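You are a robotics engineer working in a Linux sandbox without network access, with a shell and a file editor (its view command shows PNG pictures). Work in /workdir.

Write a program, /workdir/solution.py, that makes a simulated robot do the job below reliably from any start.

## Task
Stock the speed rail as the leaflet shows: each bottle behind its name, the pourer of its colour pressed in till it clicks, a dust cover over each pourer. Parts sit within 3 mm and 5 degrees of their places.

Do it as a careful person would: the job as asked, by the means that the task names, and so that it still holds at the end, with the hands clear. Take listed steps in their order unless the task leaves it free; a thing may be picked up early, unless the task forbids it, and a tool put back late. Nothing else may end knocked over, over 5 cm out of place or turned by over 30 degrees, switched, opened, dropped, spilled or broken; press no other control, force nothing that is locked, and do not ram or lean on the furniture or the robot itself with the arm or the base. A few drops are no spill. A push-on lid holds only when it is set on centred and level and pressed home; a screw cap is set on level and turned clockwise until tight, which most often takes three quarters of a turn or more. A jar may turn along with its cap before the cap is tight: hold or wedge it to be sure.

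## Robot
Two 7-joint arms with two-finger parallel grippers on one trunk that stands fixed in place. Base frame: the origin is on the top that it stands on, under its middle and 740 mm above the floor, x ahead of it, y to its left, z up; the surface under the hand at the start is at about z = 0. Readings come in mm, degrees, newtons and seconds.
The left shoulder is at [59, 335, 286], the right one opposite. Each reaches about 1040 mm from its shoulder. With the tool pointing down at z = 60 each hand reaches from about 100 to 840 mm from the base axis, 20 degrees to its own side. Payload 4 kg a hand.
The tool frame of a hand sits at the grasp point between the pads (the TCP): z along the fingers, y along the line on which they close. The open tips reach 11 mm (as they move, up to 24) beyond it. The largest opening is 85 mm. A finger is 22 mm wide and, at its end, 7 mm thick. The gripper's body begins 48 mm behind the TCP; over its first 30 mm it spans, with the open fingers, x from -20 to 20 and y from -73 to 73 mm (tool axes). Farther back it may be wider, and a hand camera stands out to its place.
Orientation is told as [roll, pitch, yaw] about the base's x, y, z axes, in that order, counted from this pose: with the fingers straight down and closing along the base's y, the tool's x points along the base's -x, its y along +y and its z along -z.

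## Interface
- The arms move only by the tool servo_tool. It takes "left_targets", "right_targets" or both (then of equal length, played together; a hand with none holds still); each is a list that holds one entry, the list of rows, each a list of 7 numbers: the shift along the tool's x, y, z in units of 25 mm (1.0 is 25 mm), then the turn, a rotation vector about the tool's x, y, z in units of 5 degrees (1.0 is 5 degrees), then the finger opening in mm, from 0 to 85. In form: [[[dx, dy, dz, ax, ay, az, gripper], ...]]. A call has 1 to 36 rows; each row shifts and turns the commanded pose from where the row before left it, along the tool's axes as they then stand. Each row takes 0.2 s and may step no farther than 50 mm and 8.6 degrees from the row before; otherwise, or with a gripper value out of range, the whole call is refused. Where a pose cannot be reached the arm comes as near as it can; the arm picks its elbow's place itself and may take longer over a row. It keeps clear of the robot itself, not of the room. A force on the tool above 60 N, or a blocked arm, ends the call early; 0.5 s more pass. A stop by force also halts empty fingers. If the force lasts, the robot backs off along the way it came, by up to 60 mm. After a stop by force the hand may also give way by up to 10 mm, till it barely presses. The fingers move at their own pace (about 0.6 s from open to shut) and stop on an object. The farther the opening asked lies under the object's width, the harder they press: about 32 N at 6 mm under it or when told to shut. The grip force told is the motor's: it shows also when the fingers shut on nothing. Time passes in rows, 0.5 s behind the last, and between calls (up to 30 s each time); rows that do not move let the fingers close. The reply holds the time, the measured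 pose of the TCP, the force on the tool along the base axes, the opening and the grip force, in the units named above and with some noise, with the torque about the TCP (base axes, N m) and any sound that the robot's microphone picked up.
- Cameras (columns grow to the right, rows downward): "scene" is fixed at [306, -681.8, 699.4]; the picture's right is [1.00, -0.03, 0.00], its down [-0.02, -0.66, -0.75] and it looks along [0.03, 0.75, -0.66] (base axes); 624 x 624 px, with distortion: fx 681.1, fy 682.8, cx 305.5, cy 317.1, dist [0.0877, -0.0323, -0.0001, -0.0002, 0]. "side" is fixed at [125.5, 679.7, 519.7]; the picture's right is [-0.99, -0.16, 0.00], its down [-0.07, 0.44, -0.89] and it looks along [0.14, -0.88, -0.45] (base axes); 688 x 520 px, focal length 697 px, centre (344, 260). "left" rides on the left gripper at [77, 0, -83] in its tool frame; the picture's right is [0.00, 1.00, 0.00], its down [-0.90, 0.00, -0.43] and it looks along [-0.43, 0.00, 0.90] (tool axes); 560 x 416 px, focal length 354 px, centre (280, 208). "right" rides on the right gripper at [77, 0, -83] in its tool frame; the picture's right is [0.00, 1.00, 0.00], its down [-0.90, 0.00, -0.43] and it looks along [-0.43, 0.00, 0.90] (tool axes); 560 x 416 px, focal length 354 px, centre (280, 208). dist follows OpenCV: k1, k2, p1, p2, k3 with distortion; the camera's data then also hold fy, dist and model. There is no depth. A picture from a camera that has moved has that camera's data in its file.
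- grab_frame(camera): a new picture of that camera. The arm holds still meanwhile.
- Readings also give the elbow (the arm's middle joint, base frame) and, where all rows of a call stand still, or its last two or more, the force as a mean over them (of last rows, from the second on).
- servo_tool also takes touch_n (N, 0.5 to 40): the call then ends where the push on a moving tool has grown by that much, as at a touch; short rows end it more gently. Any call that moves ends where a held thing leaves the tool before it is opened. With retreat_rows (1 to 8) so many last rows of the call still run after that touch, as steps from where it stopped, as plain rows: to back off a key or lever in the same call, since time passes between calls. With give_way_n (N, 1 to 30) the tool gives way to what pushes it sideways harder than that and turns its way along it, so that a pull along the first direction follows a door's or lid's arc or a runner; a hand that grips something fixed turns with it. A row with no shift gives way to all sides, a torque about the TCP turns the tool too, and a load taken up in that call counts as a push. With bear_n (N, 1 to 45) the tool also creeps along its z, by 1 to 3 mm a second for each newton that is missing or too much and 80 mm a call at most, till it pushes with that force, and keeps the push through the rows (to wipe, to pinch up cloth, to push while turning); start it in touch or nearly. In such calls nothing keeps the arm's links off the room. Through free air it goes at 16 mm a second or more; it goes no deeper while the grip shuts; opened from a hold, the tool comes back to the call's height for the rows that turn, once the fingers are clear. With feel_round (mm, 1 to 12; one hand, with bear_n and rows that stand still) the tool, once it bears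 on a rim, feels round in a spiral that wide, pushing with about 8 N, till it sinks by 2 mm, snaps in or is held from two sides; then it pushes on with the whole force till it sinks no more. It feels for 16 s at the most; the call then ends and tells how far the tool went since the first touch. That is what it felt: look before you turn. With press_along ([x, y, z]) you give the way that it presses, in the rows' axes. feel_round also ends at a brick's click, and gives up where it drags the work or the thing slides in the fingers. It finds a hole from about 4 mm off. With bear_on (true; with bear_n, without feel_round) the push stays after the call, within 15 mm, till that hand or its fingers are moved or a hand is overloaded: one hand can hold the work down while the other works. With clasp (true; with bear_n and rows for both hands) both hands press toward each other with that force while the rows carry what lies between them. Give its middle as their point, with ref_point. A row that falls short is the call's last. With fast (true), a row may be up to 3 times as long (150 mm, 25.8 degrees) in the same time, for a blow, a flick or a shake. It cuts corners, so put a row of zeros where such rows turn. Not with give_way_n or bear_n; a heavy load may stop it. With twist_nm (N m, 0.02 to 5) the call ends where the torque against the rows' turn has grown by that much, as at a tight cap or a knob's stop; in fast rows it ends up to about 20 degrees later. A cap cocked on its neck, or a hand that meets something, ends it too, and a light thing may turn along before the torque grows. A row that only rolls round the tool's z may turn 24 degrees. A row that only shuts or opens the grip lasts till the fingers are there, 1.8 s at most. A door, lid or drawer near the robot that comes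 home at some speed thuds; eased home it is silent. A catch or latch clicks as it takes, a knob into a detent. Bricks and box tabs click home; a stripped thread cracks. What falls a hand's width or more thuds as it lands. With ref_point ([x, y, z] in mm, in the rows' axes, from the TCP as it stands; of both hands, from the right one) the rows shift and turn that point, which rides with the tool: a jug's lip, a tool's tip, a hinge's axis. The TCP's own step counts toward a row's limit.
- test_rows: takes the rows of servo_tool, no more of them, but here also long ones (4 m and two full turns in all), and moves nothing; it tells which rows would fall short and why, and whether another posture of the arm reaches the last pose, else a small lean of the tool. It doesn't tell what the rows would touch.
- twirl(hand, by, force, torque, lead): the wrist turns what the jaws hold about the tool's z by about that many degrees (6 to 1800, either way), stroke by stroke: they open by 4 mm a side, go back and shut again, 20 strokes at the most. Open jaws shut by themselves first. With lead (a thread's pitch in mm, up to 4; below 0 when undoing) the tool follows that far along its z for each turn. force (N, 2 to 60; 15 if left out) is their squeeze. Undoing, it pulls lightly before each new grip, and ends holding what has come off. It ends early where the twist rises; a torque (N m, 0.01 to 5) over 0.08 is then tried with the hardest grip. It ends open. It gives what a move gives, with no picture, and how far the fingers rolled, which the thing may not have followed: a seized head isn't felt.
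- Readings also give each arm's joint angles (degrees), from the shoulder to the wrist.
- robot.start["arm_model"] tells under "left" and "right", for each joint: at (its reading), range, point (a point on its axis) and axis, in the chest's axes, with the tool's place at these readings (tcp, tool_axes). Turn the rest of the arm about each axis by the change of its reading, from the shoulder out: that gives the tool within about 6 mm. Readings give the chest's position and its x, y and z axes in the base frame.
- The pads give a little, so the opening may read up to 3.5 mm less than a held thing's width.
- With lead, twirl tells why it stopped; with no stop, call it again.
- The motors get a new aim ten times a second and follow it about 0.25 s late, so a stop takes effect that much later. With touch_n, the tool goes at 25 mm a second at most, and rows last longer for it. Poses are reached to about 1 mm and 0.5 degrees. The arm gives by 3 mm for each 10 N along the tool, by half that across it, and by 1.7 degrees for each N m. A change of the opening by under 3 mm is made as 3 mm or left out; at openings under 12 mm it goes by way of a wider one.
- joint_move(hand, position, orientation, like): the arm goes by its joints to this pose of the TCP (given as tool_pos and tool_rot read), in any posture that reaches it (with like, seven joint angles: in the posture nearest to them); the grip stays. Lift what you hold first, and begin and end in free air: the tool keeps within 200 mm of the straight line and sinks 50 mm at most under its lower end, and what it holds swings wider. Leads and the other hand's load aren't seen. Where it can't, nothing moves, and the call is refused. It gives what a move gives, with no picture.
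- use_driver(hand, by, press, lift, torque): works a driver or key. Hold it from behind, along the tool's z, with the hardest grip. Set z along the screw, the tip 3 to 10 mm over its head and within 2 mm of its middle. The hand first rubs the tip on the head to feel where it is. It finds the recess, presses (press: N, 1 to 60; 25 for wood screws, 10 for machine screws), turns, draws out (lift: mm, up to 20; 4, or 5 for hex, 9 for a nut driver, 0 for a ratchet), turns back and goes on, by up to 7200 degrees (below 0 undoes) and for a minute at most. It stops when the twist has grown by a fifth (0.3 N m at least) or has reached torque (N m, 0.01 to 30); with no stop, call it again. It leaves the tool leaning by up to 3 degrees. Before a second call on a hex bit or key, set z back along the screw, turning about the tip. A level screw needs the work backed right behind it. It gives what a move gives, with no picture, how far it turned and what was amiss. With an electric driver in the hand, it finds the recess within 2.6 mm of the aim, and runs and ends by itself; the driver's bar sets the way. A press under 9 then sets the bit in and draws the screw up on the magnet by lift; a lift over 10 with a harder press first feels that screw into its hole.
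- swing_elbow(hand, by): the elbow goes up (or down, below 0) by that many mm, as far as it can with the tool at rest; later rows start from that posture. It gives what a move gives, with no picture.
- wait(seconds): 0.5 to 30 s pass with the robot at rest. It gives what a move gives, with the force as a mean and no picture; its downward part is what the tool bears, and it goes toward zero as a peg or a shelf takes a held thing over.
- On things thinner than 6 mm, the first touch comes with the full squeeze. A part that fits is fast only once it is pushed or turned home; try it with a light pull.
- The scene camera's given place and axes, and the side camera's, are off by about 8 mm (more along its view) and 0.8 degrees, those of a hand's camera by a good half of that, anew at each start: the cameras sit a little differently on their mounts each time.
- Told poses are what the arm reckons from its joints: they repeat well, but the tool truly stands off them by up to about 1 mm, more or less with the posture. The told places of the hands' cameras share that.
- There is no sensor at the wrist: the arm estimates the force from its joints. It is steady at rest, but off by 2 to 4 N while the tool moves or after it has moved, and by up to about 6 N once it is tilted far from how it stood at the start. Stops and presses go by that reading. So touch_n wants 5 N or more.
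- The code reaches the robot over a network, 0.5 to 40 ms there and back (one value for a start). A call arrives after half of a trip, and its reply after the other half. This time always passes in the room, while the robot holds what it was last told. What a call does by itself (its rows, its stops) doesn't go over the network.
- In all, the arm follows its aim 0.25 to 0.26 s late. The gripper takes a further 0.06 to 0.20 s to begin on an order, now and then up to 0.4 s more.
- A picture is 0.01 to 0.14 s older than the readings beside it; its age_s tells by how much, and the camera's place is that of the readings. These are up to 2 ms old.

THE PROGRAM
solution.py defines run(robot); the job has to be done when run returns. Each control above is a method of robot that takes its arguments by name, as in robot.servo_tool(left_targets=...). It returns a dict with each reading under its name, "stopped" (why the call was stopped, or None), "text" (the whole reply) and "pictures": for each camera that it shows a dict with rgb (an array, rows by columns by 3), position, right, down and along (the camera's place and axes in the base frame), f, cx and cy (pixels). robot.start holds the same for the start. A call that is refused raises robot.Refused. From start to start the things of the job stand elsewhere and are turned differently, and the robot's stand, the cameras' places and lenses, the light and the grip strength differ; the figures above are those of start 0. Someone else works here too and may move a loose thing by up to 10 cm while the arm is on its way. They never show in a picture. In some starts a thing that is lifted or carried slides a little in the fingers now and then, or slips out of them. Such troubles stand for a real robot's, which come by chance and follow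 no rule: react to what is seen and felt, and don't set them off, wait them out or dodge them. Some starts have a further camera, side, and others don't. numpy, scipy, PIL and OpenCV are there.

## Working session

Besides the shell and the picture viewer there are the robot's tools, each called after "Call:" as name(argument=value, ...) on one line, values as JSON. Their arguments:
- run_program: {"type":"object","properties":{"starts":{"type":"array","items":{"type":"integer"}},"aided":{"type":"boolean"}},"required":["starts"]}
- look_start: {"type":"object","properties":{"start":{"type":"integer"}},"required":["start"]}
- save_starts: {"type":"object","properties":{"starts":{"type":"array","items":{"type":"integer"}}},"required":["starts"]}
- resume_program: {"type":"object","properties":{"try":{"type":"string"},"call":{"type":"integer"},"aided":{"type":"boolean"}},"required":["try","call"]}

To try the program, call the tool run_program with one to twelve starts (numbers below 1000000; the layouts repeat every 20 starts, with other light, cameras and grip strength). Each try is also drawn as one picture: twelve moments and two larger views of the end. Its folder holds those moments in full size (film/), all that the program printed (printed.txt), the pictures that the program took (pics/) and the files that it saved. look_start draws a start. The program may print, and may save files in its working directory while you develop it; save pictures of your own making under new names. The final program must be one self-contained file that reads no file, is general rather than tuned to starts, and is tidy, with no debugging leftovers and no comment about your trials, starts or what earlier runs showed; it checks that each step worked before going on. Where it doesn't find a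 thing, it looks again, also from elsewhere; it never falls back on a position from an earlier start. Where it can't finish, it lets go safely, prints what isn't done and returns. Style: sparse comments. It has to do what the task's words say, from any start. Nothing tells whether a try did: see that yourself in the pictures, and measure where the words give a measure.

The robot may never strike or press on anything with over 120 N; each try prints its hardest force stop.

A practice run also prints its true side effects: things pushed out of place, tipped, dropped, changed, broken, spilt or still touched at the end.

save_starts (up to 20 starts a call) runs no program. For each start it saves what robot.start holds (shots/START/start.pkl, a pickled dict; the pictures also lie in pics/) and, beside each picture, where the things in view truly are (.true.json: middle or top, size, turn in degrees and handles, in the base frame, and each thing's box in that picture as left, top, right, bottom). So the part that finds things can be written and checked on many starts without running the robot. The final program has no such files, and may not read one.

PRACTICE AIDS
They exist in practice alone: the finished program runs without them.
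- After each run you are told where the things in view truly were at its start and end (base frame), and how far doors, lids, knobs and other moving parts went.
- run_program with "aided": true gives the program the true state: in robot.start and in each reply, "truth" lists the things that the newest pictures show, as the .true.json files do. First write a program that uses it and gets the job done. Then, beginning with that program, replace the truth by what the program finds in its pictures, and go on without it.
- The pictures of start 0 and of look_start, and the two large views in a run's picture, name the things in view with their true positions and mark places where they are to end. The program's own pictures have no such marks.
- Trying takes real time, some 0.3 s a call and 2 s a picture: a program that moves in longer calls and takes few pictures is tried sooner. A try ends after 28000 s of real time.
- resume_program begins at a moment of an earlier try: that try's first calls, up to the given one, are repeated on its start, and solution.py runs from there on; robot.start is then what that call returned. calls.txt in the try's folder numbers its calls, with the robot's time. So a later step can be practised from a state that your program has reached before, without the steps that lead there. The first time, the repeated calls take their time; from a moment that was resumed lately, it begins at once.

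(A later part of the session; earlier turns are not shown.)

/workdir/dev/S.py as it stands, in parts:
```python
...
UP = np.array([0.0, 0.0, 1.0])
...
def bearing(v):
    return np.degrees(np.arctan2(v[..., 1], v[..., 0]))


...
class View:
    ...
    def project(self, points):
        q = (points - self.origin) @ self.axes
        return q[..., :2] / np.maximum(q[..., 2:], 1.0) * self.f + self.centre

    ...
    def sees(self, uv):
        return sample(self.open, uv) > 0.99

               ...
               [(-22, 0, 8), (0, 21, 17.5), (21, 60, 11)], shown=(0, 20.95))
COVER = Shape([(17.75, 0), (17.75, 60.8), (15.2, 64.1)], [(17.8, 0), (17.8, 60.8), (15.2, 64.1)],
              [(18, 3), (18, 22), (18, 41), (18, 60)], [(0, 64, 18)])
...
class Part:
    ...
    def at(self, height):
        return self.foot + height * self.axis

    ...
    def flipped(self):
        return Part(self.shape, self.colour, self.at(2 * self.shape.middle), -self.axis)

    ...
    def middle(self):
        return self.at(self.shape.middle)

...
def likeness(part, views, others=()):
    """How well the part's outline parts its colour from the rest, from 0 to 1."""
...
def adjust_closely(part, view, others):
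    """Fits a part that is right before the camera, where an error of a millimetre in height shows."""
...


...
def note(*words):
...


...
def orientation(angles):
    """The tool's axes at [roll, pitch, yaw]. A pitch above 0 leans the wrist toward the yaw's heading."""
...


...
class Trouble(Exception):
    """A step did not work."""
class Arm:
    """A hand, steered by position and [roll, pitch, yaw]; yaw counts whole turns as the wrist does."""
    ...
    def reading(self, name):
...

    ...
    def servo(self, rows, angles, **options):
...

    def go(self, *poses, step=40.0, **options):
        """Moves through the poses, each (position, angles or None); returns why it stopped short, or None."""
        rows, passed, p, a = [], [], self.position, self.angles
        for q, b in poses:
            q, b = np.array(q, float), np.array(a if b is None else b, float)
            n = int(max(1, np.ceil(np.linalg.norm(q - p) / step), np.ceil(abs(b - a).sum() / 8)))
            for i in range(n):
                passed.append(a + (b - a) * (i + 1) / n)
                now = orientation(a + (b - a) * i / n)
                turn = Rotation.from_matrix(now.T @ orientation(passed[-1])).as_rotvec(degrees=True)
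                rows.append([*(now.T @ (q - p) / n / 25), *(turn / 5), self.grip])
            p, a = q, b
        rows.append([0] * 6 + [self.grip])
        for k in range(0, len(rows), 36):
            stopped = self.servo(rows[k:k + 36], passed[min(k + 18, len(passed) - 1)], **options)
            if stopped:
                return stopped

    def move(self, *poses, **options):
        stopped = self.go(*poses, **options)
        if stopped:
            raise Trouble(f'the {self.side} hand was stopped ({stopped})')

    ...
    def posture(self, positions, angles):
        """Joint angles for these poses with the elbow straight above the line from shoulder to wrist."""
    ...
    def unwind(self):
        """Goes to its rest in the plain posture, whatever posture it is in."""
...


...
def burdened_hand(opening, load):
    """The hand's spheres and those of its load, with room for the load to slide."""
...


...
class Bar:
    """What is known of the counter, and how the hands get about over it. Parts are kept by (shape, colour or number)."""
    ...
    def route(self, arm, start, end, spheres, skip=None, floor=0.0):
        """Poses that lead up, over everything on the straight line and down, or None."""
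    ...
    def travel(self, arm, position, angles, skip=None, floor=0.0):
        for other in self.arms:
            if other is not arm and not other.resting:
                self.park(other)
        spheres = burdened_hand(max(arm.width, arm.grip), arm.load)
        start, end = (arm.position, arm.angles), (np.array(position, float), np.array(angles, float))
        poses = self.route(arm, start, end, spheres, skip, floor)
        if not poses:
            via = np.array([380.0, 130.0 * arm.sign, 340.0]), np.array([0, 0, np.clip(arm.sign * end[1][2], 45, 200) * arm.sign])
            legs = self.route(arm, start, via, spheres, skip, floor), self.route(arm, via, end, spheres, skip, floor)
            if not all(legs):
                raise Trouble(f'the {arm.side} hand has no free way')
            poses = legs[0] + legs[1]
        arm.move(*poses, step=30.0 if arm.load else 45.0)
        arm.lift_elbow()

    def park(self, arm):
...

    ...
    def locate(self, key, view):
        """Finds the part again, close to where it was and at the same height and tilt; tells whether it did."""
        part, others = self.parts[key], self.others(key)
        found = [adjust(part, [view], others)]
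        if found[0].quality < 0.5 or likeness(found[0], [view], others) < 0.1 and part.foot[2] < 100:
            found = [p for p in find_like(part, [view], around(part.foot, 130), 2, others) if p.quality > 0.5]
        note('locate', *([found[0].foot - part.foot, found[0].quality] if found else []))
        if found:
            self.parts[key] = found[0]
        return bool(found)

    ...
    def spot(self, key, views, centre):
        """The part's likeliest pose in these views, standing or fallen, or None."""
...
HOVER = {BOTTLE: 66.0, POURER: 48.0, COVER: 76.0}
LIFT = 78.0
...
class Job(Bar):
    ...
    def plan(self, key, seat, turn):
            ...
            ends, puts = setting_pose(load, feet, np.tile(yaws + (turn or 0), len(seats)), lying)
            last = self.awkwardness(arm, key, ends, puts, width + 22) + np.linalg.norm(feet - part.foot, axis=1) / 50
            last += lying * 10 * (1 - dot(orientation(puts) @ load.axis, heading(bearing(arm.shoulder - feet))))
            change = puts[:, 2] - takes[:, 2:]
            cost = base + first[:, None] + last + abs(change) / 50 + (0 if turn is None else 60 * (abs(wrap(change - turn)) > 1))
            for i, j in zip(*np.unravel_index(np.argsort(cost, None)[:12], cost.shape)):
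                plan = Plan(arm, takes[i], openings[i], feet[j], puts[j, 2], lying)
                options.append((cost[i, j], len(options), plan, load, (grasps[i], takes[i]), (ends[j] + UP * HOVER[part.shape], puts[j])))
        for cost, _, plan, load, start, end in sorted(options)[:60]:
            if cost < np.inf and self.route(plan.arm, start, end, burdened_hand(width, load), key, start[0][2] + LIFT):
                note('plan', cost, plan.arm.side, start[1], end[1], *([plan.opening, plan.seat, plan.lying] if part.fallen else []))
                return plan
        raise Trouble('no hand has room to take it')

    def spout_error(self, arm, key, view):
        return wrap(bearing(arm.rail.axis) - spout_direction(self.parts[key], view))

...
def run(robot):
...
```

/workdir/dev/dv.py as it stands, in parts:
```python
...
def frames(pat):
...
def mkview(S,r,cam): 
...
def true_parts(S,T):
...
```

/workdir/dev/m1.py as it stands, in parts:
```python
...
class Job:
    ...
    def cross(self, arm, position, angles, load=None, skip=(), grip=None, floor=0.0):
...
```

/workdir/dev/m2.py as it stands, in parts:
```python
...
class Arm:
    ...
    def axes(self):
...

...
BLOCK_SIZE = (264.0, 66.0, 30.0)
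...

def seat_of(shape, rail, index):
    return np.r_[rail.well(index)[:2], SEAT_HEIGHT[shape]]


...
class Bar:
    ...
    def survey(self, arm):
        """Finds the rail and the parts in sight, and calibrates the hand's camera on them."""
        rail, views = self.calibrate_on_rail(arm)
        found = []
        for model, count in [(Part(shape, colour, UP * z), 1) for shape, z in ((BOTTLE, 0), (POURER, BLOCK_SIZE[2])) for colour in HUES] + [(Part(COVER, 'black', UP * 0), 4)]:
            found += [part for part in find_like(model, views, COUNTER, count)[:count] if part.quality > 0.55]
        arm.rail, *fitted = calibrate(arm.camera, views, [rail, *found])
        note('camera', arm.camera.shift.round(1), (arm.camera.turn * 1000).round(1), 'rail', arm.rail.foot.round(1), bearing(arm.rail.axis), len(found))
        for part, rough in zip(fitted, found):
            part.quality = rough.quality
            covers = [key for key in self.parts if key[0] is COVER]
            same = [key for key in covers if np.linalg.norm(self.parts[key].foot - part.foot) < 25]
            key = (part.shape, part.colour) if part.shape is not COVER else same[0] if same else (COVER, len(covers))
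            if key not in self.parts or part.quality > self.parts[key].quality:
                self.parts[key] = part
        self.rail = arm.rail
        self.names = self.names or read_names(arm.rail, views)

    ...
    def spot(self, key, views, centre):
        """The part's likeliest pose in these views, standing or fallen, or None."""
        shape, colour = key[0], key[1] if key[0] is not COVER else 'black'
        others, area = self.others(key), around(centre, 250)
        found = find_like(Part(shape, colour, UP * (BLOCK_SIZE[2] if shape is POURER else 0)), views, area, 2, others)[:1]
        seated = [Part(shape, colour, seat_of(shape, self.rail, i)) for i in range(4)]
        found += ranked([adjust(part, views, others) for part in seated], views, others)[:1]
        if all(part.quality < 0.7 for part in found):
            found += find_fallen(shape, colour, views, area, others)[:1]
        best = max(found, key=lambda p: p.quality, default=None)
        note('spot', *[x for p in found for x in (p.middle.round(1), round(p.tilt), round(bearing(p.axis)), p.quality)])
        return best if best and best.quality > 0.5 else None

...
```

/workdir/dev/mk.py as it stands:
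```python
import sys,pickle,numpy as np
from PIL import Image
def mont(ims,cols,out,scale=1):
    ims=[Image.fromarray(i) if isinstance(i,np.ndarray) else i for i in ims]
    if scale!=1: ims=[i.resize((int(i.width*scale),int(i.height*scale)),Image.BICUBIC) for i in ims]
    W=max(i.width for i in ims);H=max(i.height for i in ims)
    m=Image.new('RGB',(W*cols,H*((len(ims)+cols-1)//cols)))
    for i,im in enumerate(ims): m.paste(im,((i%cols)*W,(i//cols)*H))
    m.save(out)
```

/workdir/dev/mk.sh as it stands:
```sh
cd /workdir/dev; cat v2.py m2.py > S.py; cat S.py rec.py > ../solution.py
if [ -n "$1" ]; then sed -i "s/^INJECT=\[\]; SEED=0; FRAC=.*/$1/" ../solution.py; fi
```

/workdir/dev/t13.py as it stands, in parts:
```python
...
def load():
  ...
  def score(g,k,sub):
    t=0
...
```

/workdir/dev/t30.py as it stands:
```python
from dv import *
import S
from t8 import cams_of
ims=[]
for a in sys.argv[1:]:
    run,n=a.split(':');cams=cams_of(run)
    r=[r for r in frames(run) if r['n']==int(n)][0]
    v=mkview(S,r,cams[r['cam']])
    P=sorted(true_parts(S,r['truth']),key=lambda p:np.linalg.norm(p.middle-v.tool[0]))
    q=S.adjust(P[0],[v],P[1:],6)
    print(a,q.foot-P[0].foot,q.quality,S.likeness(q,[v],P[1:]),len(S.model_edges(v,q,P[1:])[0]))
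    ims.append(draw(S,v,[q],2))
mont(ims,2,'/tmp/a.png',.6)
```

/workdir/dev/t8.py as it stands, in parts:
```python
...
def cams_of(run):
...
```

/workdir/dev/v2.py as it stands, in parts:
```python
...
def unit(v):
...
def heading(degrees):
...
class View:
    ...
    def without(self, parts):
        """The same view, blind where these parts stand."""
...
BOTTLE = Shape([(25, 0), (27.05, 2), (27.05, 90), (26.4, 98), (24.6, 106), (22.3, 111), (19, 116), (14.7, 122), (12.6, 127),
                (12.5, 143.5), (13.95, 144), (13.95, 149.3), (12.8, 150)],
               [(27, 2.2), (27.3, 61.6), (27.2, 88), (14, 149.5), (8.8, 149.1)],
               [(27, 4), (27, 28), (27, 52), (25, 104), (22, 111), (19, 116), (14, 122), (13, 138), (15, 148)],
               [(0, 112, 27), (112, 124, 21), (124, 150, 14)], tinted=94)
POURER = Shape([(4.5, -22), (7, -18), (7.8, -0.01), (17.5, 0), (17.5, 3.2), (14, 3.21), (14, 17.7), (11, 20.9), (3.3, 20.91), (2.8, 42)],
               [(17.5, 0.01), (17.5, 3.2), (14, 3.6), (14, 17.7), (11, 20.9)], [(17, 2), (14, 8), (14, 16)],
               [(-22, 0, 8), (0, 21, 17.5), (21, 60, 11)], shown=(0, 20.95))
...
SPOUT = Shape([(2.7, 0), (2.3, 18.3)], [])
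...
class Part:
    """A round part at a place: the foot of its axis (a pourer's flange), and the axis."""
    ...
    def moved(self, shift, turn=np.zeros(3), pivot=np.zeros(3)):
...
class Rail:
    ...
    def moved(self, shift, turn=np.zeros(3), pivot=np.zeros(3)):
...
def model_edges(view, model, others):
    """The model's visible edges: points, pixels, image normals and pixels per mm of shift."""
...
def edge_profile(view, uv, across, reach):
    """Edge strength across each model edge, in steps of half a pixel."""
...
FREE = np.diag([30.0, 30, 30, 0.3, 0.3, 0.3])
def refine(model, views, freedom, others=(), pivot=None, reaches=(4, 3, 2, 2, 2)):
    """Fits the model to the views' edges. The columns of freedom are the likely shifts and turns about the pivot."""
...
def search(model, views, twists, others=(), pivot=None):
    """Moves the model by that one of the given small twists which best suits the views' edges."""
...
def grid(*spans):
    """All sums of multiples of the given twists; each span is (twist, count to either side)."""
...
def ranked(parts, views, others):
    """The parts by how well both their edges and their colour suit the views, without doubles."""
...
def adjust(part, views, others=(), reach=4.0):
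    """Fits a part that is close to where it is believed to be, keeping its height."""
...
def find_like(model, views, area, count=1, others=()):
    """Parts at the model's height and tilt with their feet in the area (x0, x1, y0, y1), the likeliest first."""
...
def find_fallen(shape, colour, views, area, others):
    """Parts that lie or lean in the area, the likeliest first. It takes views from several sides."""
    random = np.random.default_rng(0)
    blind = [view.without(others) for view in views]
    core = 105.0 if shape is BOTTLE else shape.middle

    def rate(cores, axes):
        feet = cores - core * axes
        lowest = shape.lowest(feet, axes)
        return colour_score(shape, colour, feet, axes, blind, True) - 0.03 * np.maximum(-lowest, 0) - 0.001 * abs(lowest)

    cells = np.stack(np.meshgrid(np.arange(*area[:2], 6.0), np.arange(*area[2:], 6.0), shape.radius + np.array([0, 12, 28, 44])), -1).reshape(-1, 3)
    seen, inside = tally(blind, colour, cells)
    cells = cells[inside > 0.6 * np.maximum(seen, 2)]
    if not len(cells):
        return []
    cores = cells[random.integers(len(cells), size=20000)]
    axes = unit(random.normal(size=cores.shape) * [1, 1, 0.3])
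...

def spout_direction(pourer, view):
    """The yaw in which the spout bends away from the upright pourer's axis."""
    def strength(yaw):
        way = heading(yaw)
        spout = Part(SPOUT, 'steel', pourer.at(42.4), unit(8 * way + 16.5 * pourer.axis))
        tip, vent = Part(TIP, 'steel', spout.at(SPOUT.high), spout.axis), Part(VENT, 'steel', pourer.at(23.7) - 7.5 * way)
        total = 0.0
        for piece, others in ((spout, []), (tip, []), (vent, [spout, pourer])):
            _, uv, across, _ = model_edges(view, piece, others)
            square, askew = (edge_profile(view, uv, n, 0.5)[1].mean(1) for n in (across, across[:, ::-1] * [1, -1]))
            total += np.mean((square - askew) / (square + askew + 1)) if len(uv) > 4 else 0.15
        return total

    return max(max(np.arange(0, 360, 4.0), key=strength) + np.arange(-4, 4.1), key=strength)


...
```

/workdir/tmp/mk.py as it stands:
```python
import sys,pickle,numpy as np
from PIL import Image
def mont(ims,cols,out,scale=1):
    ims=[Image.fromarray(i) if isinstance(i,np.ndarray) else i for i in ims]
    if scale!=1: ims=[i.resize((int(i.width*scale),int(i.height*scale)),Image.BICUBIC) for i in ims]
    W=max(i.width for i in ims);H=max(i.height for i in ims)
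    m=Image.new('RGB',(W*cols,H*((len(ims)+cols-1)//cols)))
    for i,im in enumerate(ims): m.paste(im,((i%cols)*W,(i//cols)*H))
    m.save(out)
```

View /tmp/a.png

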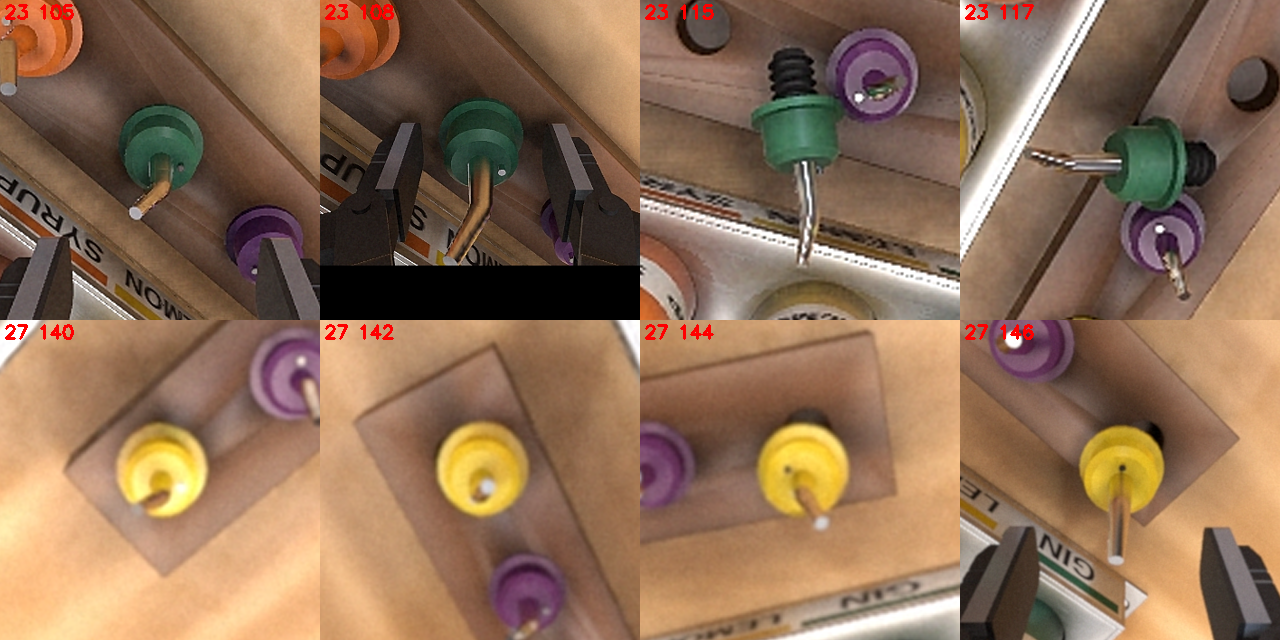

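```bash
cd /workdir/dev; cat > t34.py <<'E'
from dv import *
import S
from t8 import cams_of
# crops round a point: RUN:x,y,z:n0:count[:maxdist]
ims=[]
for a in sys.argv[1:]:
  run,p,n0,cnt,*md=a.split(':');cams=cams_of(run);k=0;c=np.array(eval(p),float)
  for r in frames(run):
    if r['n']<int(n0) or k>=int(cnt):continue
    v=mkview(S,r,cams[r['cam']])
    u=v.project(c);d=np.linalg.norm(c-v.origin)
    if not v.sees(u[None])[0] or md and d>float(md[0]):continue
    s=d*2.2/354
    M=np.float32([[s,0,150-s*u[0]],[0,s,150-s*u[1]]]);im=cv2.warpAffine(v.raw,M,(300,300),flags=cv2.INTER_CUBIC)
    im=np.uint8(255*(im/255)**.7)
    t=min(r['truth'],key=lambda t:np.linalg.norm(t['centre']-c))
    cv2.putText(im,f"{run[-2:]} {r['n']} d{d:.0f} t{t['tilt']}",(4,18),0,.6,(255,0,0),2);ims.append(im);k+=1
mont(ims,4,'/tmp/a.png',1)
E
python t34.py 016_start48:537,-5,32:290:4:420 016_start44:401,46,17:380:4:200 016_start23:249,192,17:330:4:260; grep -n "pushes\|touch\|force" ../runs/016_start44/calls.log | awk -F: '$1>400' | cut -c1-200 | head -4
```

```text
421:421 t=888.1 servo r [407.2, 26.7, 55.8] [0.8, 30.0, -73.5] F[1.1, -2.6, 2.2] w57.7/0.3 ez590 j7 114 stopped in row 3 (right hand): the force on the tool changed by as much as was asked; the  
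432:432 t=918.9 servo r [408.6, 27.2, 56.1] [0.9, 29.8, -74.0] F[-0.6, -2.4, 1.3] w57.0/0.1 ez586 j7 107 stopped in row 3 (right hand): the force on the tool changed by as much as was asked; the  
443:443 t=950.3 servo r [407.1, 27.0, 55.0] [0.5, 29.6, -75.3] F[0.0, -3.4, 1.3] w57.7/0.1 ez581 j7 99 stopped in row 3 (right hand): the force on the tool changed by as much as was asked; the  
454:454 t=982.3 servo r [406.8, 25.7, 52.9] [0.6, 29.7, -75.2] F[-1.0, -0.5, 0.5] w57.7/0.0 ez572 j7 90 stopped in row 3 (right hand): the force on the tool changed by as much as was asked; the  
```

View /tmp/a.png

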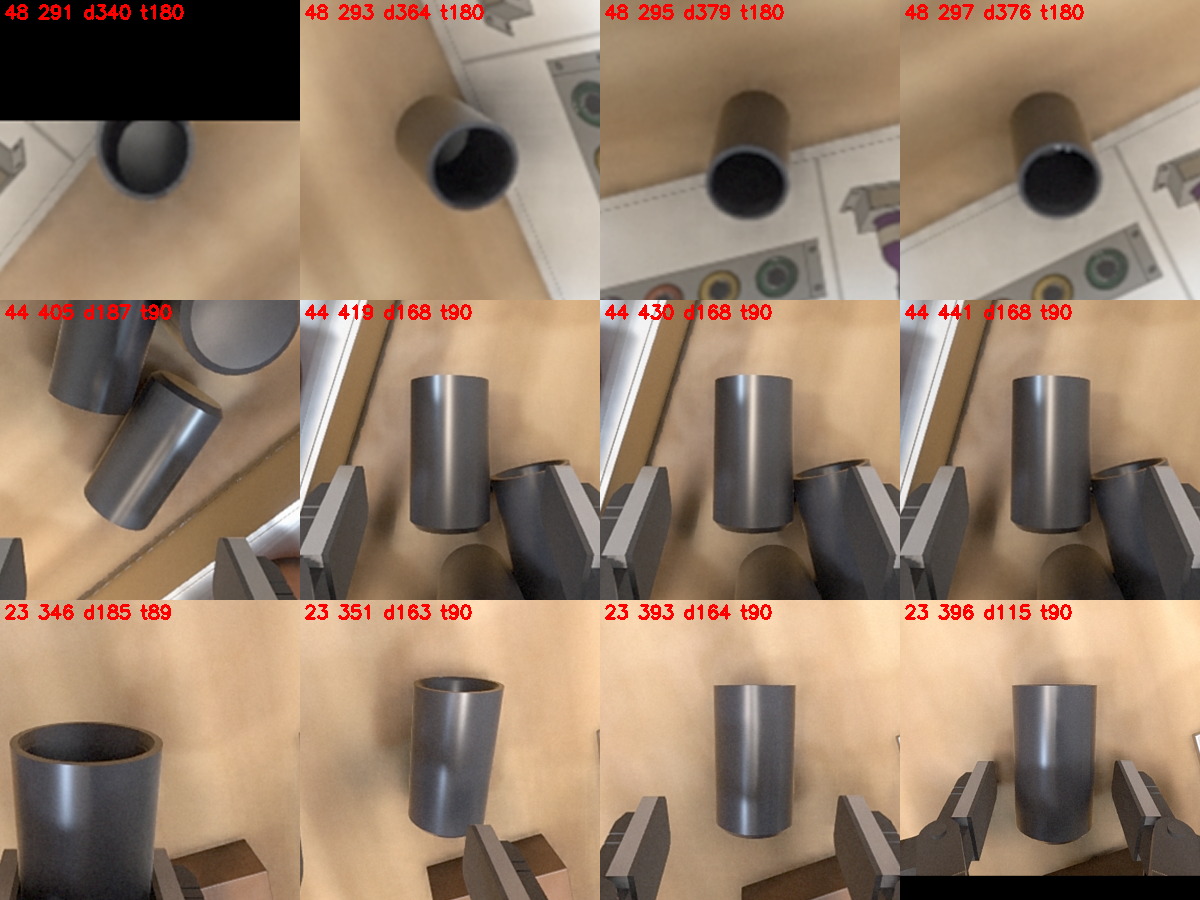

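```bash
cd /workdir/dev; grep -rh "test_rows" ../runs/*/calls.log ../runs/*/printed.txt 2>/dev/null | cut -c1-400 | sort -u -k3,6 | head -4; grep -n -A4 "spout -169" ../runs/016_start27/notes.log | cut -c1-120; grep -n "out of reach" ../runs/016_start44/calls.log | cut -c1-130 | head -3
cat > t35.py <<'E'
from dv import *
import S,os
from t8 import cams_of
S.COVER.rings=S.COVER.rings+[(16.2,0)]
R=[]
for d in sorted(glob.glob('/workdir/runs/014*')+glob.glob('/workdir/runs/016_start48')):
    run=os.path.basename(d);cams=cams_of(run)
    if len(cams)<2:continue
    for r in frames(run):
        h=r['cam']
        if r['n']<26 or h=='scene':continue
        st=r['state'];tp=np.array(st[h+'_tool_pos'])
        if st[h+'_finger_force']>10 or tp[2]>130 or tp[2]<100: continue
        P=sorted(true_parts(S,r['truth']),key=lambda p:np.linalg.norm((p.foot-tp)[:2]))
        if not P or P[0].shape is not S.COVER or np.linalg.norm((P[0].foot-tp)[:2])>12:continue
        v=mkview(S,r,cams[h]);p=P[0]
        R.append([S.adjust_closely(q,v,P[1:]).quality for q in (p,p.flipped())])
R=np.array(R);print(len(R),np.sort(R[:,0]-R[:,1])[:10],np.median(R,0))
E
python t35.py
```

```text
306:spout -169.06
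307-plan 5.25 left [0.0, 0.0, 15.0] [0.0, 0.0, 205.94]
308-locate
309-locate [-0.18, 0.07, 0.0] 0.72
310-locate [-0.24, -0.03, 0.0] 0.86
294:294 t=582.9 swing l [401.5, 160.6, 79.3] [0.0, -20.4, 122.1] F[1.0, -0.5, 3.4] w57.0/0.2 ez513 j7 -20  {'left hand out of reac
301:301 t=592.4 servo l [370.9, 124.5, 222.9] [0.0, -20.5, 122.1] F[-0.1, 0.1, 1.9] w34.6/34.0 ez513 j7 -30  {'left hand out of re
303:303 t=596.0 swing l [402.2, 161.1, 73.8] [0.0, -20.4, 122.1] F[0.7, 0.2, 2.4] w34.6/33.8 ez505 j7 -21  {'left hand out of reac
41 [0.06 0.08 0.09 0.09 0.1  0.1  0.1  0.1  0.1  0.11] [0.75 0.61]
```

```bash
cd /workdir/dev; sed -n 292,304p ../runs/016_start44/calls.log | sed 's/F\[[^]]*\]//' | cut -c1-260; grep -c "out of reach" ../runs/016_start44/calls.log;  grep "out of reach" ../runs/016_start44/calls.log | tail -n +4 | sed 's/F\[[^]]*\]//'| cut -c1-100 | head -5; python - <<'E'
from dv import *
r=[r for r in frames('016_start44') if r['n']==295][0];print(r['state']['left_joint angles'],r['state']['left_elbow']);print(r['state']['text'][-420:])
E
python t30.py 016_start27:$(grep -n "pic" ../runs/016_start27/calls.log | awk -F: '$1>488{print $1}' | head -0)481 2>/dev/null; awk '$1>=478 && $1<=492' ../runs/016_start27/calls.log | cut -c1-80
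```

```text
292 pic left
293 t=582.1 servo l [401.3, 160.4, 78.9] [0.0, -20.5, 122.1]  w57.0/0.1 ez512 j7 -20  
294 t=582.9 swing l [401.5, 160.6, 79.3] [0.0, -20.4, 122.1]  w57.0/0.2 ez513 j7 -20  {'left hand out of reach, approached as far as the arm can': 'row 1'}
295 pic left
296 t=585.6 servo l [400.1, 161.8, 67.6] [0.0, -20.4, 122.1]  w57.0/0.1 ez506 j7 -20  
297 t=587.9 servo l [400.6, 162.8, 27.3] [0.0, -20.4, 122.1]  w57.0/0.1 ez466 j7 -24  
298 pic left
299 t=589.0 servo l [400.9, 161.3, 28.6] [0.0, -20.4, 122.1]  w57.0/0.0 ez467 j7 -24  
300 t=590.1 servo l [400.9, 161.5, 28.5] [0.0, -20.6, 122.1]  w34.6/34.0 ez466 j7 -24  
301 t=592.4 servo l [370.9, 124.5, 222.9] [0.0, -20.5, 122.1]  w34.6/34.0 ez513 j7 -30  {'left hand out of reach, approached as far as the arm can': 'row 8 (row 8: joint 1 at its end (1 is at the shoulder); short by 20.0 mm and 0.0 degrees)'}
302 t=594.9 servo l [402.2, 161.1, 72.8] [0.0, -20.4, 122.1]  w34.6/33.9 ez466 j7 -26  
303 t=596.0 swing l [402.2, 161.1, 73.8] [0.0, -20.4, 122.1]  w34.6/33.8 ez505 j7 -21  {'left hand out of reach, approached as far as the arm can': 'row 1'}
304 t=598.7 servo l [401.5, 161.6, 28.3] [0.1, -20.4, 122.1]  w34.6/33.8 ez465 j7 -24 stopped in row 6 (left hand): the force on the tool changed by as much as was asked; the c 
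9
315 t=627.7 swing l [399.4, 160.5, 78.1] [-0.1, -19.4, 122.4]  w57.0/0.1 ez523 j7 -19  {'left hand o
343 t=683.4 servo l [347.7, 207.1, 293.0] [-0.6, -38.5, 60.0]  w33.9/33.1 ez635 j7 22  {'left hand o
361 t=732.5 servo l [349.2, 206.2, 292.7] [-0.6, -37.9, 60.8]  w34.3/33.7 ez632 j7 21  {'left hand o
379 t=780.9 servo l [349.5, 207.3, 292.4] [-0.7, -38.5, 59.7]  w34.3/33.6 ez633 j7 22  {'left hand o
398 t=832.7 servo r [346.5, 182.9, 287.1] [0.4, -40.1, -19.4]  w34.6/34.0 ez588 j7 86  {'right hand 
[175.2, -58.1, 116.7, 100.6, 51.7, 80.9, -19.7] [414.1, 345.1, 513.0]
ached as far as the arm can: row 1
right_tool_pos: [248.8, -499.9, 380.2]
right_tool_rot: [0.1, 0.1, -90.1]
right_wrist_force: [0.7, -0.8, 0.0]
right_torque: [0.09, 0.01, -0.06]
right_width: 85.0
right_finger_force: 0.0
right_joint angles: [23.6, -16.7, 48.0, 101.7, 12.2, 89.6, 112.9]
right_elbow: [-42.8, -382.9, 690.0]
chest position: [0.1, -0.0, 285.9]
chest axes: [[1.0, 0.0, 0.0], [0.0, 1.0, 0.0], [0.0, 0.0, 1.0]]
478 t=1080.0 servo l [223.9, -100.0, 57.9] [0.1, -0.2, 14.9] F[-1.5, -1.6, 1.4] 
479 t=1083.2 servo l [360.9, -49.1, 229.1] [0.0, -0.1, 18.9] F[-2.0, -1.1, 0.4] 
480 pic left
481 t=1084.7 servo l [358.2, -49.7, 217.8] [0.0, -0.1, 18.9] F[0.4, -1.6, 2.2] w
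482 t=1087.0 servo l [358.6, -49.9, 183.3] [0.0, -0.2, 18.9] F[-0.4, 1.0, 2.4] w
483 t=1089.7 servo l [358.7, -50.4, 181.2] [-0.3, -0.3, 19.1] F[-0.1, 0.1, 1.1] 
484 t=1090.9 servo l [358.4, -50.0, 181.1] [0.1, -0.1, 19.1] F[-0.7, -1.7, 0.7] 
485 t=1092.0 servo l [357.8, -49.5, 259.1] [0.0, -0.1, 19.1] F[-1.4, -0.5, -1.1]
486 pic left
487 t=1093.8 servo l [358.0, -49.3, 258.6] [0.1, -0.1, 15.0] F[-0.3, -1.1, 0.9] 
488 pic left
489 t=1095.5 servo l [358.2, -49.0, 290.7] [0.1, -0.2, 15.0] F[1.3, -1.1, 0.3] w
490 pic left
491 t=1099.5 servo l [358.4, -48.3, 288.1] [0.5, 0.0, 120.0] F[-0.2, -0.6, 0.8] 
492 pic left
```

```bash
cd /workdir/dev; sed -n '343p;398p' ../runs/016_start44/calls.log | sed 's/.*as the arm can//' | cut -c1-260; sed -n 303,305p ../runs/016_start27/notes.log; cat > t36.py <<'E'
from dv import *
import S,os
st=pickle.load(open(sorted(glob.glob('/workdir/shots/*/start.pkl'))[0],'rb'))
class R: start=st
arms={h:S.Arm(R,h) for h in('left','right')}
for d in sorted(glob.glob('/workdir/runs/01[56]*')):
    out=[]
    for r in frames(os.path.basename(d)):
        h=r['cam'];s=r['state'];j=np.array(s[h+'_joint angles'])
        p=arms[h].posture(np.array(s[h+'_tool_pos']),np.array(s[h+'_tool_rot']))
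        out.append([abs(j[0]-p[0]),abs(j[0]),abs(j[2])])
    print(os.path.basename(d),np.max(out,0),np.percentile(out,90,0))
E
python t36.py; grep -h "^placed" ../runs/01[2456]*/notes.log | awk '{print $NF}' | sort -n | head -12 | tr '\n' ' '
```

```text
': 'row 21 (row 21: joint 1 at its end (1 is at the shoulder); short by 8.0 mm and 4.0 degrees)'}
': 'row 19 (row 19: the arm would meet the other arm; short by 9.0 mm and 5.0 degrees)'}
locate [0.15, 0.52, 0.0] 0.68
locate [0.27, 0.95, 0.0] 0.82
locate [-1.81, 1.25, 0.0] 0.73
015_start38 [159.27 105.5  145.  ] [39.26 65.74 61.02]
015_start42 [149.85  96.5  121.3 ] [38.16 51.85 58.34]
015_start45 [158.46 108.9  141.9 ] [41.62 82.18 63.78]
015_start49 [173.9 117.3 158.2] [164.49 105.81 149.65]
016_start23 [170.95 172.   160.  ] [162.03 123.1  149.3 ]
016_start27 [171.1 137.9 161.1] [162.92 118.6  149.34]
016_start44 [163.89 175.4  150.3 ] [142.12 142.54 133.34]
016_start48 [167.88 156.2  149.9 ] [147.45 119.6  127.5 ]
0.12 0.17 0.48 0.52 0.56 0.5699999928474426 0.58 0.5899999737739563 0.59 0.6 0.6 0.6000000238418579 
```

```bash
cd /workdir; cat > solution.py <<'E'
def run(robot):
    for rows in ([[0,0,2,0,0,0,85],[2,0,0,0,0,18,85]], [[0,0,2,0,0,0,85],[-40,0,0,0,0,0,85],[1,0,0,0,0,0,85]]):
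        r=robot.test_rows(left_targets=[rows])
        print({k:str(v)[:330] for k,v in r.items() if not k.startswith(('left_','right_','chest'))})
E
```

```text
(no output)
```

Call:
resume_program(try="015_start45", call=1, aided=true)

```text
start 45: the program ran to its end; ended at 1 s after 2 calls; force stops 0; side effects: none; picture: runs/017_start45/film.png
truly, at the start (base frame, mm): green house bottle middle [400.0, -193.0, 75.0], turned -130.0 degrees; dust cover middle [499.0, 221.0, 32.0], turned -78.0 degrees; yellow house bottle middle [248.0, 343.0, 75.0], turned 68.0 degrees; dust cover middle [494.0, 157.0, 32.0], turned 118.0 degrees; orange house bottle middle [205.0, -113.0, 75.0], turned -62.0 degrees; dust cover middle [512.0, 88.0, 32.0], turned -101.0 degrees; purple house bottle middle [479.0, 359.0, 75.0], turned -49.0 degrees; dust cover middle [505.0, -68.0, 32.0], turned -65.0 degrees; green pourer middle [231.0, 77.0, 49.0], turned -42.0 degrees; yellow pourer middle [212.0, 207.0, 49.0], turned 23.0 degrees; orange pourer middle [240.0, 11.0, 49.0], turned 88.0 degrees; purple pourer middle [221.0, 142.0, 49.0], turned 153.0 degrees; purple straw middle [415.0, 475.0, 88.0], turned -90.0 degrees; purple straw middle [370.0, 475.0, 88.0], turned -90.0 degrees; purple straw middle [325.0, 475.0, 88.0], turned -90.0 degrees; ice cone middle [480.0, 580.0, 54.0], turned 50.0 degrees
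truly, at the end (base frame, mm): green house bottle middle [400.0, -193.0, 75.0], turned -130.0 degrees; dust cover middle [499.0, 221.0, 32.0], turned -78.0 degrees; yellow house bottle middle [248.0, 343.0, 75.0], turned 68.0 degrees; dust cover middle [494.0, 157.0, 32.0], turned 118.0 degrees; orange house bottle middle [205.0, -113.0, 75.0], turned -62.0 degrees; dust cover middle [512.0, 88.0, 32.0], turned -101.0 degrees; purple house bottle middle [479.0, 359.0, 75.0], turned -49.0 degrees; dust cover middle [505.0, -68.0, 32.0], turned -65.0 degrees; green pourer middle [231.0, 77.0, 49.0], turned -42.0 degrees; yellow pourer middle [212.0, 207.0, 49.0], turned 23.0 degrees; orange pourer middle [240.0, 11.0, 49.0], turned 88.0 degrees; purple pourer middle [221.0, 142.0, 49.0], turned 153.0 degrees; purple straw middle [415.0, 475.0, 88.0], turned -90.0 degrees; purple straw middle [370.0, 475.0, 88.0], turned -90.0 degrees; purple straw middle [325.0, 475.0, 88.0], turned -90.0 degrees; ice cone middle [480.0, 580.0, 54.0], turned 50.0 degrees
{'stopped': 'None', 'text': 'every row is in reach', 'every row is in reach': '', 'truth': "[{'name': 'green house bottle', 'centre': [400.0, -193.0, 75.0], 'size': [54.0, 54.0, 150.0], 'yaw': -130.0, 'tilt': 0, 'foot_top_z': [0.0, 150.0]}, {'name': 'dust cover', 'centre': [499.0, 221.0, 32.0], 'size': [36.0, 36.0, 64.0], 'yaw': -78.0, 'tilt': 0, 'foot_top_z': [0.0, 64.0]}, {'name': 'yellow house bottle', 'centre': [24", 'pictures': '{}'}
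{'stopped': 'None', 'text': 'left hand would fall short: row 2, 3 (row 2: joint 6 at its end (1 is at the shoulder); short by 800.0 mm and 0.0 degrees; no clear posture reaches the last pose from here)', 'left hand would fall short': 'row 2, 3 (row 2: joint 6 at its end (1 is at the shoulder); short by 800.0 mm and 0.0 degrees; no clear posture reaches the last pose from here)', 'truth': "[{'name': 'green house bottle', 'centre': [400.0, -193.0, 75.0], 'size': [54.0, 54.0, 150.0], 'yaw': -130.0, 'tilt': 0, 'foot_top_z': [0.0, 150.0]}, {'name': 'dust cover', 'centre': [499.0, 221.0, 32.0], 'size': [36.0, 36.0, 64.0], 'yaw': -78.0, 'tilt': 0, 'foot_top_z': [0.0, 64.0]}, {'name': 'yellow house bottle', 'centre': [24", 'pictures': '{}'}
```

```bash
cd /workdir/dev; python - <<'E'
v=open('v2.py').read();m=open('m2.py').read()
def rep(s,a,b):
    assert s.count(a)==1,(a,s.count(a)); return s.replace(a,b)
v=rep(v,"[(17.8, 0), (17.8, 60.8), (15.2, 64.1)]","[(16.2, 0), (17.8, 0), (17.8, 60.8), (15.2, 64.1)]")
# rows / reaches
old=m[m.index("    def go(self, *poses"):m.index("    def move(self")]
m=rep(m,old,'''    def rows(self, poses, step, turn_step):
        """The rows that lead through the poses, each (position, angles or None), and the angles after each row."""
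        rows, passed, p, a = [], [], self.position, self.angles
        for q, b in poses:
            q, b = np.array(q, float), np.array(a if b is None else b, float)
            n = int(max(1, np.ceil(np.linalg.norm(q - p) / step), np.ceil(abs(b - a).sum() / turn_step)))
            for i in range(n):
                passed.append(a + (b - a) * (i + 1) / n)
                now = orientation(a + (b - a) * i / n)
                turn = Rotation.from_matrix(now.T @ orientation(passed[-1])).as_rotvec(degrees=True)
                rows.append(np.r_[now.T @ (q - p) / n / 25, turn / 5, self.grip].tolist())
            p, a = q, b
        return rows, passed

    def reaches(self, poses):
        rows = self.rows(poses, 400, 35)[0][:36]
        with contextlib.suppress(self.robot.Refused):
            return 'fall short' not in self.robot.test_rows(**{self.side + '_targets': [rows]})['text']

    def go(self, *poses, step=40.0, **options):
        """Moves through the poses; returns why it stopped short, or None."""
        rows, passed = self.rows(poses, step, 8)
        rows.append([0] * 6 + [self.grip])
        for k in range(0, len(rows), 36):
            stopped = self.servo(rows[k:k + 36], passed[min(k + 18, len(passed) - 1)], **options)
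            if stopped:
                return stopped

''')
m=rep(m,'''                self.park(other)
''','''                self.park(other)
        if not arm.load and abs(arm.reading('joint angles')[0]) > 130:
            arm.unwind()
''')
old=m[m.index("        for cost, _, plan, load, start, end in sorted"):m.index("    def spout_error")]
m=rep(m,old,'''        doubtful = []
        for cost, _, plan, load, start, end in sorted(options)[:80]:
            arm = plan.arm
            poses = cost < np.inf and self.route(arm, start, end, burdened_hand(width, load), key, start[0][2] + LIFT)
            if poses:
                poses = [(start[0] + UP * LIFT, start[1]), start, *poses, (end[0] - UP * HOVER[part.shape], None)]
                if arm.resting or arm.reaches(poses):
                    note('plan', cost, plan.arm.side, start[1], end[1], *([plan.opening, plan.seat, plan.lying] if part.fallen else []))
                    return plan
                note('unreached', plan.arm.side, start[1], end[1])
                doubtful.append(plan)
        if not doubtful:
            raise Trouble('no hand has room to take it')
        return doubtful[0]

''')
m=rep(m,'''        if found[0].quality < 0.5 or likeness(found[0], [view], others) < 0.1 and part.foot[2] < 100:
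''','''        if found[0].quality < 0.35 or part.foot[2] < 100 and (found[0].quality < 0.5 or likeness(found[0], [view], others) < 0.1):
''')
open('v2.py','w').write(v);open('m2.py','w').write(m)
E
sh mk.sh
cat > t37.py <<'E'
# collect look-round triples with the truth of the out-of-place parts
from dv import *
import S,os
from t8 import cams_of
D=[]
for d in sorted(sum((glob.glob('/workdir/runs/'+p) for p in sys.argv[1:]),[])):
    run=os.path.basename(d);cams=cams_of(run);fr=frames(run);seen={}
    for a,b,c in zip(fr,fr[1:],fr[2:]):
        h=a['cam'];P=[np.array(r['state'][h+'_tool_pos']) for r in(a,b,c)]
        if a['n']<30 or {b['cam'],c['cam']}!={h} or np.ptp(P,axis=0).max()>5 or P[0][2]<280 or a['state'][h+'_width']<80:continue
        T={(t['name'],tuple(t['centre'])):t for r in(a,b,c) for t in r['truth'] if any(w in t['name'] for w in('house bottle','pourer','dust cover'))}.values()
        for t in T:
            odd=t['tilt']>8 or 'pourer' in t['name'] and abs(t['centre'][2]-49)>4 and t['centre'][2]<150
            k=(t['name'],tuple(np.round(np.array(t['centre'])/8)))
            if odd and np.linalg.norm((t['centre']-P[0])[:2])<150 and seen.get(k,0)<2:
                seen[k]=seen.get(k,0)+1
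                D.append((run,a['n'],[dict(r,truth=None) for r in(a,b,c)],cams[h],t,[o for o in T if o is not t],P[0]))
pickle.dump(D,open('/tmp/hunts.pkl','wb'));print(len(D))
E
cat > t38.py <<'E'
from dv import *
import S
S.note=lambda *a:None
D=pickle.load(open('/tmp/hunts.pkl','rb'));ims=[];good=n=0
for run,k,rs,cam,t,T,c in D:
    if sys.argv[1] not in t['name']:continue
    views=[mkview(S,r,cam) for r in rs]
    bar=S.Bar.__new__(S.Bar);bar.rail=cam.rail;bar.names=['green','yellow','orange','purple']
    bar.parts={(p.shape,i):p for i,p in enumerate(true_parts(S,T))}
    shape=S.BOTTLE if 'bottle' in t['name'] else S.POURER if 'pourer' in t['name'] else S.COVER
    t0=time.time();p=bar.spot((shape,t['name'].split()[0] if shape is not S.COVER else 99),views,np.array(t['centre'],float))
    e=p and np.linalg.norm(p.at(19 if shape is S.POURER else shape.middle)-t['centre'])
    ok=bool(p) and e<6 and abs(p.tilt-t['tilt'])<9;good+=ok;n+=1
    if not ok or len(sys.argv)>2: print(run[-2:],k,t['name'],t['centre'],t['tilt'],'->',*([p.middle.round(),round(p.tilt),round(S.bearing(p.axis)),round(float(p.quality),2),round(e,1)] if p else []),f'{time.time()-t0:.0f}s','' if ok else 'BAD')
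print(good,'of',n)
E
python t37.py '016*' '013*'; python t38.py "" v
```

```text
47
21 51 orange house bottle [322.0, -45.0, 70.0] 90 -> 4s BADTraceback (most recent call last):
  File "/workdir/dev/t38.py", line 11, in <module>
    t0=time.time();p=bar.spot((shape,t['name'].split()[0] if shape is not S.COVER else 99),views,np.array(t['centre'],float))
                     ~~~~~~~~^^^^^^^^^^^^^^^^^^^^^^^^^^^^^^^^^^^^^^^^^^^^^^^^^^^^^^^^^^^^^^^^^^^^^^^^^^^^^^^^^^^^^^^^^^^^^^^^
  File "/workdir/dev/S.py", line 1024, in spot
    found = find_like(Part(shape, colour, UP * (BLOCK_SIZE[2] if shape is POURER else 0)), views, area, 2, others)[:1]
            ~~~~~~~~~^^^^^^^^^^^^^^^^^^^^^^^^^^^^^^^^^^^^^^^^^^^^^^^^^^^^^^^^^^^^^^^^^^^^^^^^^^^^^^^^^^^^^^^^^^^^^
  File "/workdir/dev/S.py", line 557, in find_like
    score = ndimage.gaussian_filter(colour_score(model.shape, model.colour, feet, model.axis, views, model.fallen), 1.0)
                                    ~~~~~~~~~~~~^^^^^^^^^^^^^^^^^^^^^^^^^^^^^^^^^^^^^^^^^^^^^^^^^^^^^^^^^^^^^^^^^^
  File "/workdir/dev/S.py", line 513, in colour_score
    total += visible * sample(view.mask(paint), inner) * (1 - 0.6 * sample(view.mask(paint), outer))
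                              ~~~~~~~~~^^^^^^^
  File "/workdir/dev/S.py", line 134, in mask
    hues, pale = HUES[colour]
                 ~~~~^^^^^^^^
KeyError: 'pourer'
```

```bash
cd /workdir/dev; sed -i "s/if any(w in t\['name'\] for w in('house bottle','pourer','dust cover'))/if t['name'].endswith(('house bottle','pourer','dust cover'))/" t37.py; python t37.py '016*' '013*'; python - <<'E'
v=open('v2.py').read();m=open('m2.py').read()
def rep(s,a,b):
    assert s.count(a)==1,(a,s.count(a)); return s.replace(a,b)
old=m[m.index("        found = find_like(Part(shape, colour, UP * (BLOCK"):m.index("        best = max(found, key=lambda p: p.quality, default=None)")]
m=rep(m,old,'''        blind = [view.without(others) for view in views]
        found = [p for z, way in STANCES[shape] for p in find_like(Part(shape, colour, UP * z, UP * way), blind, area, 2, others)[:1]]
        seated = [Part(shape, colour, seat_of(shape, self.rail, i)) for i in range(4)]
        found += ranked([adjust(part, views, others) for part in seated], views, others)[:1]
        if all(part.quality < 0.75 for part in found):
            found += find_fallen(shape, colour, views, area, others)[:1]
''')
m=rep(m,'''

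def seat_of(''','''# The ways a part may stand: the height of its foot, and whether its axis points up or down.
STANCES = {BOTTLE: [(0, 1)], COVER: [(0, 1), (COVER.high, -1)], POURER: [(BLOCK_SIZE[2], 1), (BLOCK_SIZE[2] - POURER.low, 1), (-POURER.low, 1)]}


def seat_of(''')
old=v[v.index("    found = []\n    for k in score.reshape(-1, 300)"):v.index("def spout_direction")]
v=rep(v,old,'''    best = score.reshape(-1, 300).argmax(1) + 300 * np.arange(len(best))
    guesses = [Part(shape, colour, cores[k] - core * axes[k], axes[k]) for k in best]
    if shape is POURER:  # its coloured body is nearly a ball, so only its edges tell the axis
        rise = np.linspace(-0.99, 0.99, 160)[:, None]
        guesses = [Part(shape, colour, cores[best[score[best].argmax()]] - core * axis, axis)
                   for axis in rise * UP + np.sqrt(1 - rise ** 2) * heading(137.5 * np.arange(160))]
        guesses = [refine(search(p, views, grid(*[(1.3 * way, 3) for way in np.eye(6)[:3]]), others), views, FREE, others, reaches=(3, 2)) for p in guesses]
        guesses = sorted(guesses, key=lambda p: -p.quality * stem_quality(p, views))[:6]
    found = []
    for part in guesses:
        sideways = unit(np.cross(part.axis, UP))
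        shifts = grid(*[(np.r_[1.3 * way, 0, 0, 0], 4) for way in (part.axis, sideways, np.cross(sideways, part.axis))])
        turns = grid(*[(np.r_[0, 0, 0, 0.03 * way], 5) for way in (sideways, np.cross(sideways, part.axis))])
        for twists in (shifts, turns, shifts):
            part = search(part, views, twists, others)
        found += [refine(p, views, FREE, others) for p in [part, part.flipped()][:1 + (shape is COVER)]]
    return ranked(found, views, others)


def squareness(view, part, others):
    """How much the picture's edges run along the part's outline rather than across it, from -1 to 1."""
    _, uv, across, _ = model_edges(view, part, others)
    square, askew = (edge_profile(view, uv, n, 0.5)[1].mean(1) for n in (across, across[:, ::-1] * [1, -1]))
    return np.mean((square - askew) / (square + askew + 1)) if len(uv) > 4 else 0.15


def stem_quality(pourer, views):
    stem = Part(SPOUT, 'steel', pourer.at(24), pourer.axis)
    return 0.3 + np.mean([squareness(view, stem, [pourer.moved(-22 * pourer.axis)][:0]) for view in views])


''')
old=v[v.index("        total = 0.0\n        for piece, others in"):v.index("    return max(max(np.arange(0, 360, 4.0)")]
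v=rep(v,old,'''        return squareness(view, spout, []) + squareness(view, tip, []) + squareness(view, vent, [spout, pourer])

''')
v=rep(v,"[pourer.moved(-22 * pourer.axis)][:0]","[]")
open('v2.py','w').write(v);open('m2.py','w').write(m)
E
sh mk.sh; (python t38.py "pourer" v > /tmp/o1 &  python t38.py "cover" v > /tmp/o2; python t38.py bottle >> /tmp/o2; wait); cat /tmp/o1 /tmp/o2 | sed 's/\.0,/,/g;s/house //'
```

```text
36
23 133 green pourer [325, 331, 13.0] 104 -> [334. 334.  14.] 105 -168 0.81 1.7 10s 
23 135 green pourer [325, 331, 13.0] 104 -> [334. 334.  14.] 105 -168 0.84 1.9 10s 
23 115 green pourer [284, 5, 54.0] 64 -> [276.   3.  50.] 65 23 0.88 1.1 22s 
23 124 green pourer [284, 5, 54.0] 64 -> [276.   2.  49.] 66 23 0.85 1.0 18s 
23 367 green pourer [257, -56, 44.0] 88 -> [253. -46.  42.] 91 -66 0.85 2.3 14s 
23 380 green pourer [257, -56, 44.0] 88 -> [252. -47.  43.] 89 -66 0.87 1.9 13s 
27 140 yellow pourer [246, 92, 71.0] 0 -> [246.  92.  62.] 0 0 0.74 0.2 13s 
27 151 yellow pourer [246, 92, 71.0] 0 -> [246.  92.  62.] 0 0 0.75 0.2 1s 
27 252 yellow pourer [248, 90, 71.0] 0 -> [247.  91.  62.] 0 0 0.8 1.2 1s 
27 261 yellow pourer [248, 90, 71.0] 0 -> [248.  91.  62.] 0 0 0.75 0.6 13s 
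10 of 10
23 320 dust cover [493, -49, 18.0] 90 -> [493. -49.  16.] 89 -5 0.74 2.2 5s 
23 333 dust cover [493, -49, 18.0] 90 -> [492. -49.  17.] 90 -5 0.67 1.3 6s 
23 354 dust cover [249, 189, 18.0] 90 -> [250. 189.  17.] 90 -110 0.87 1.7 4s 
23 386 dust cover [249, 189, 18.0] 90 -> [249. 190.  17.] 90 -110 0.86 1.7 5s 
44 285 dust cover [407, 151, 18.0] 90 -> [408. 152.  16.] 89 122 0.74 2.0 7s 
44 309 dust cover [406, 150, 18.0] 90 -> [406. 151.  15.] 90 122 0.68 3.2 7s 
44 332 dust cover [428, 305, 18.0] 90 -> [428. 306.  15.] 90 122 0.76 3.6 5s 
44 350 dust cover [429, 305, 17.0] 90 -> [428. 305.  15.] 90 122 0.8 2.8 5s 
44 407 dust cover [401, 45, 18.0] 90 -> 7s BAD
44 407 dust cover [453, 20, 17.0] 90 -> 6s BAD
44 413 dust cover [401, 45, 18.0] 90 -> [402.  44.  21.] 79 -72 0.51 3.8 6s BAD
44 413 dust cover [453, 20, 17.0] 90 -> [401.  46.  17.] 90 -74 0.67 57.8 6s BAD
44 435 dust cover [452, 20, 18.0] 90 -> [402.  46.  17.] 90 -75 0.58 56.6 6s BAD
44 446 dust cover [456, 22, 18.0] 90 -> [402.  46.  16.] 90 -75 0.61 59.3 5s BAD
44 457 dust cover [455, 22, 18.0] 90 -> [402.  46.  16.] 90 -75 0.62 58.3 5s BAD
44 468 dust cover [464, 28, 18.0] 90 -> [402.  46.  16.] 90 -75 0.63 64.8 6s BAD
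44 479 dust cover [465, 29, 17.0] 90 -> [402.  46.  16.] 90 -75 0.63 65.5 4s BAD
48 279 dust cover [537, -5, 32.0] 180 -> [537.  -4.  32.] 180 0 0.62 0.9 4s 
48 291 dust cover [537, -5, 32.0] 180 -> 6s BAD
9 of 19
21 51 orange bottle [322, -45, 70.0] 90 -> 3s BAD
21 53 orange bottle [322, -45, 70.0] 90 -> [323. -43.  73.] 103 88 0.52 3.9 3s BAD
5 of 7
```

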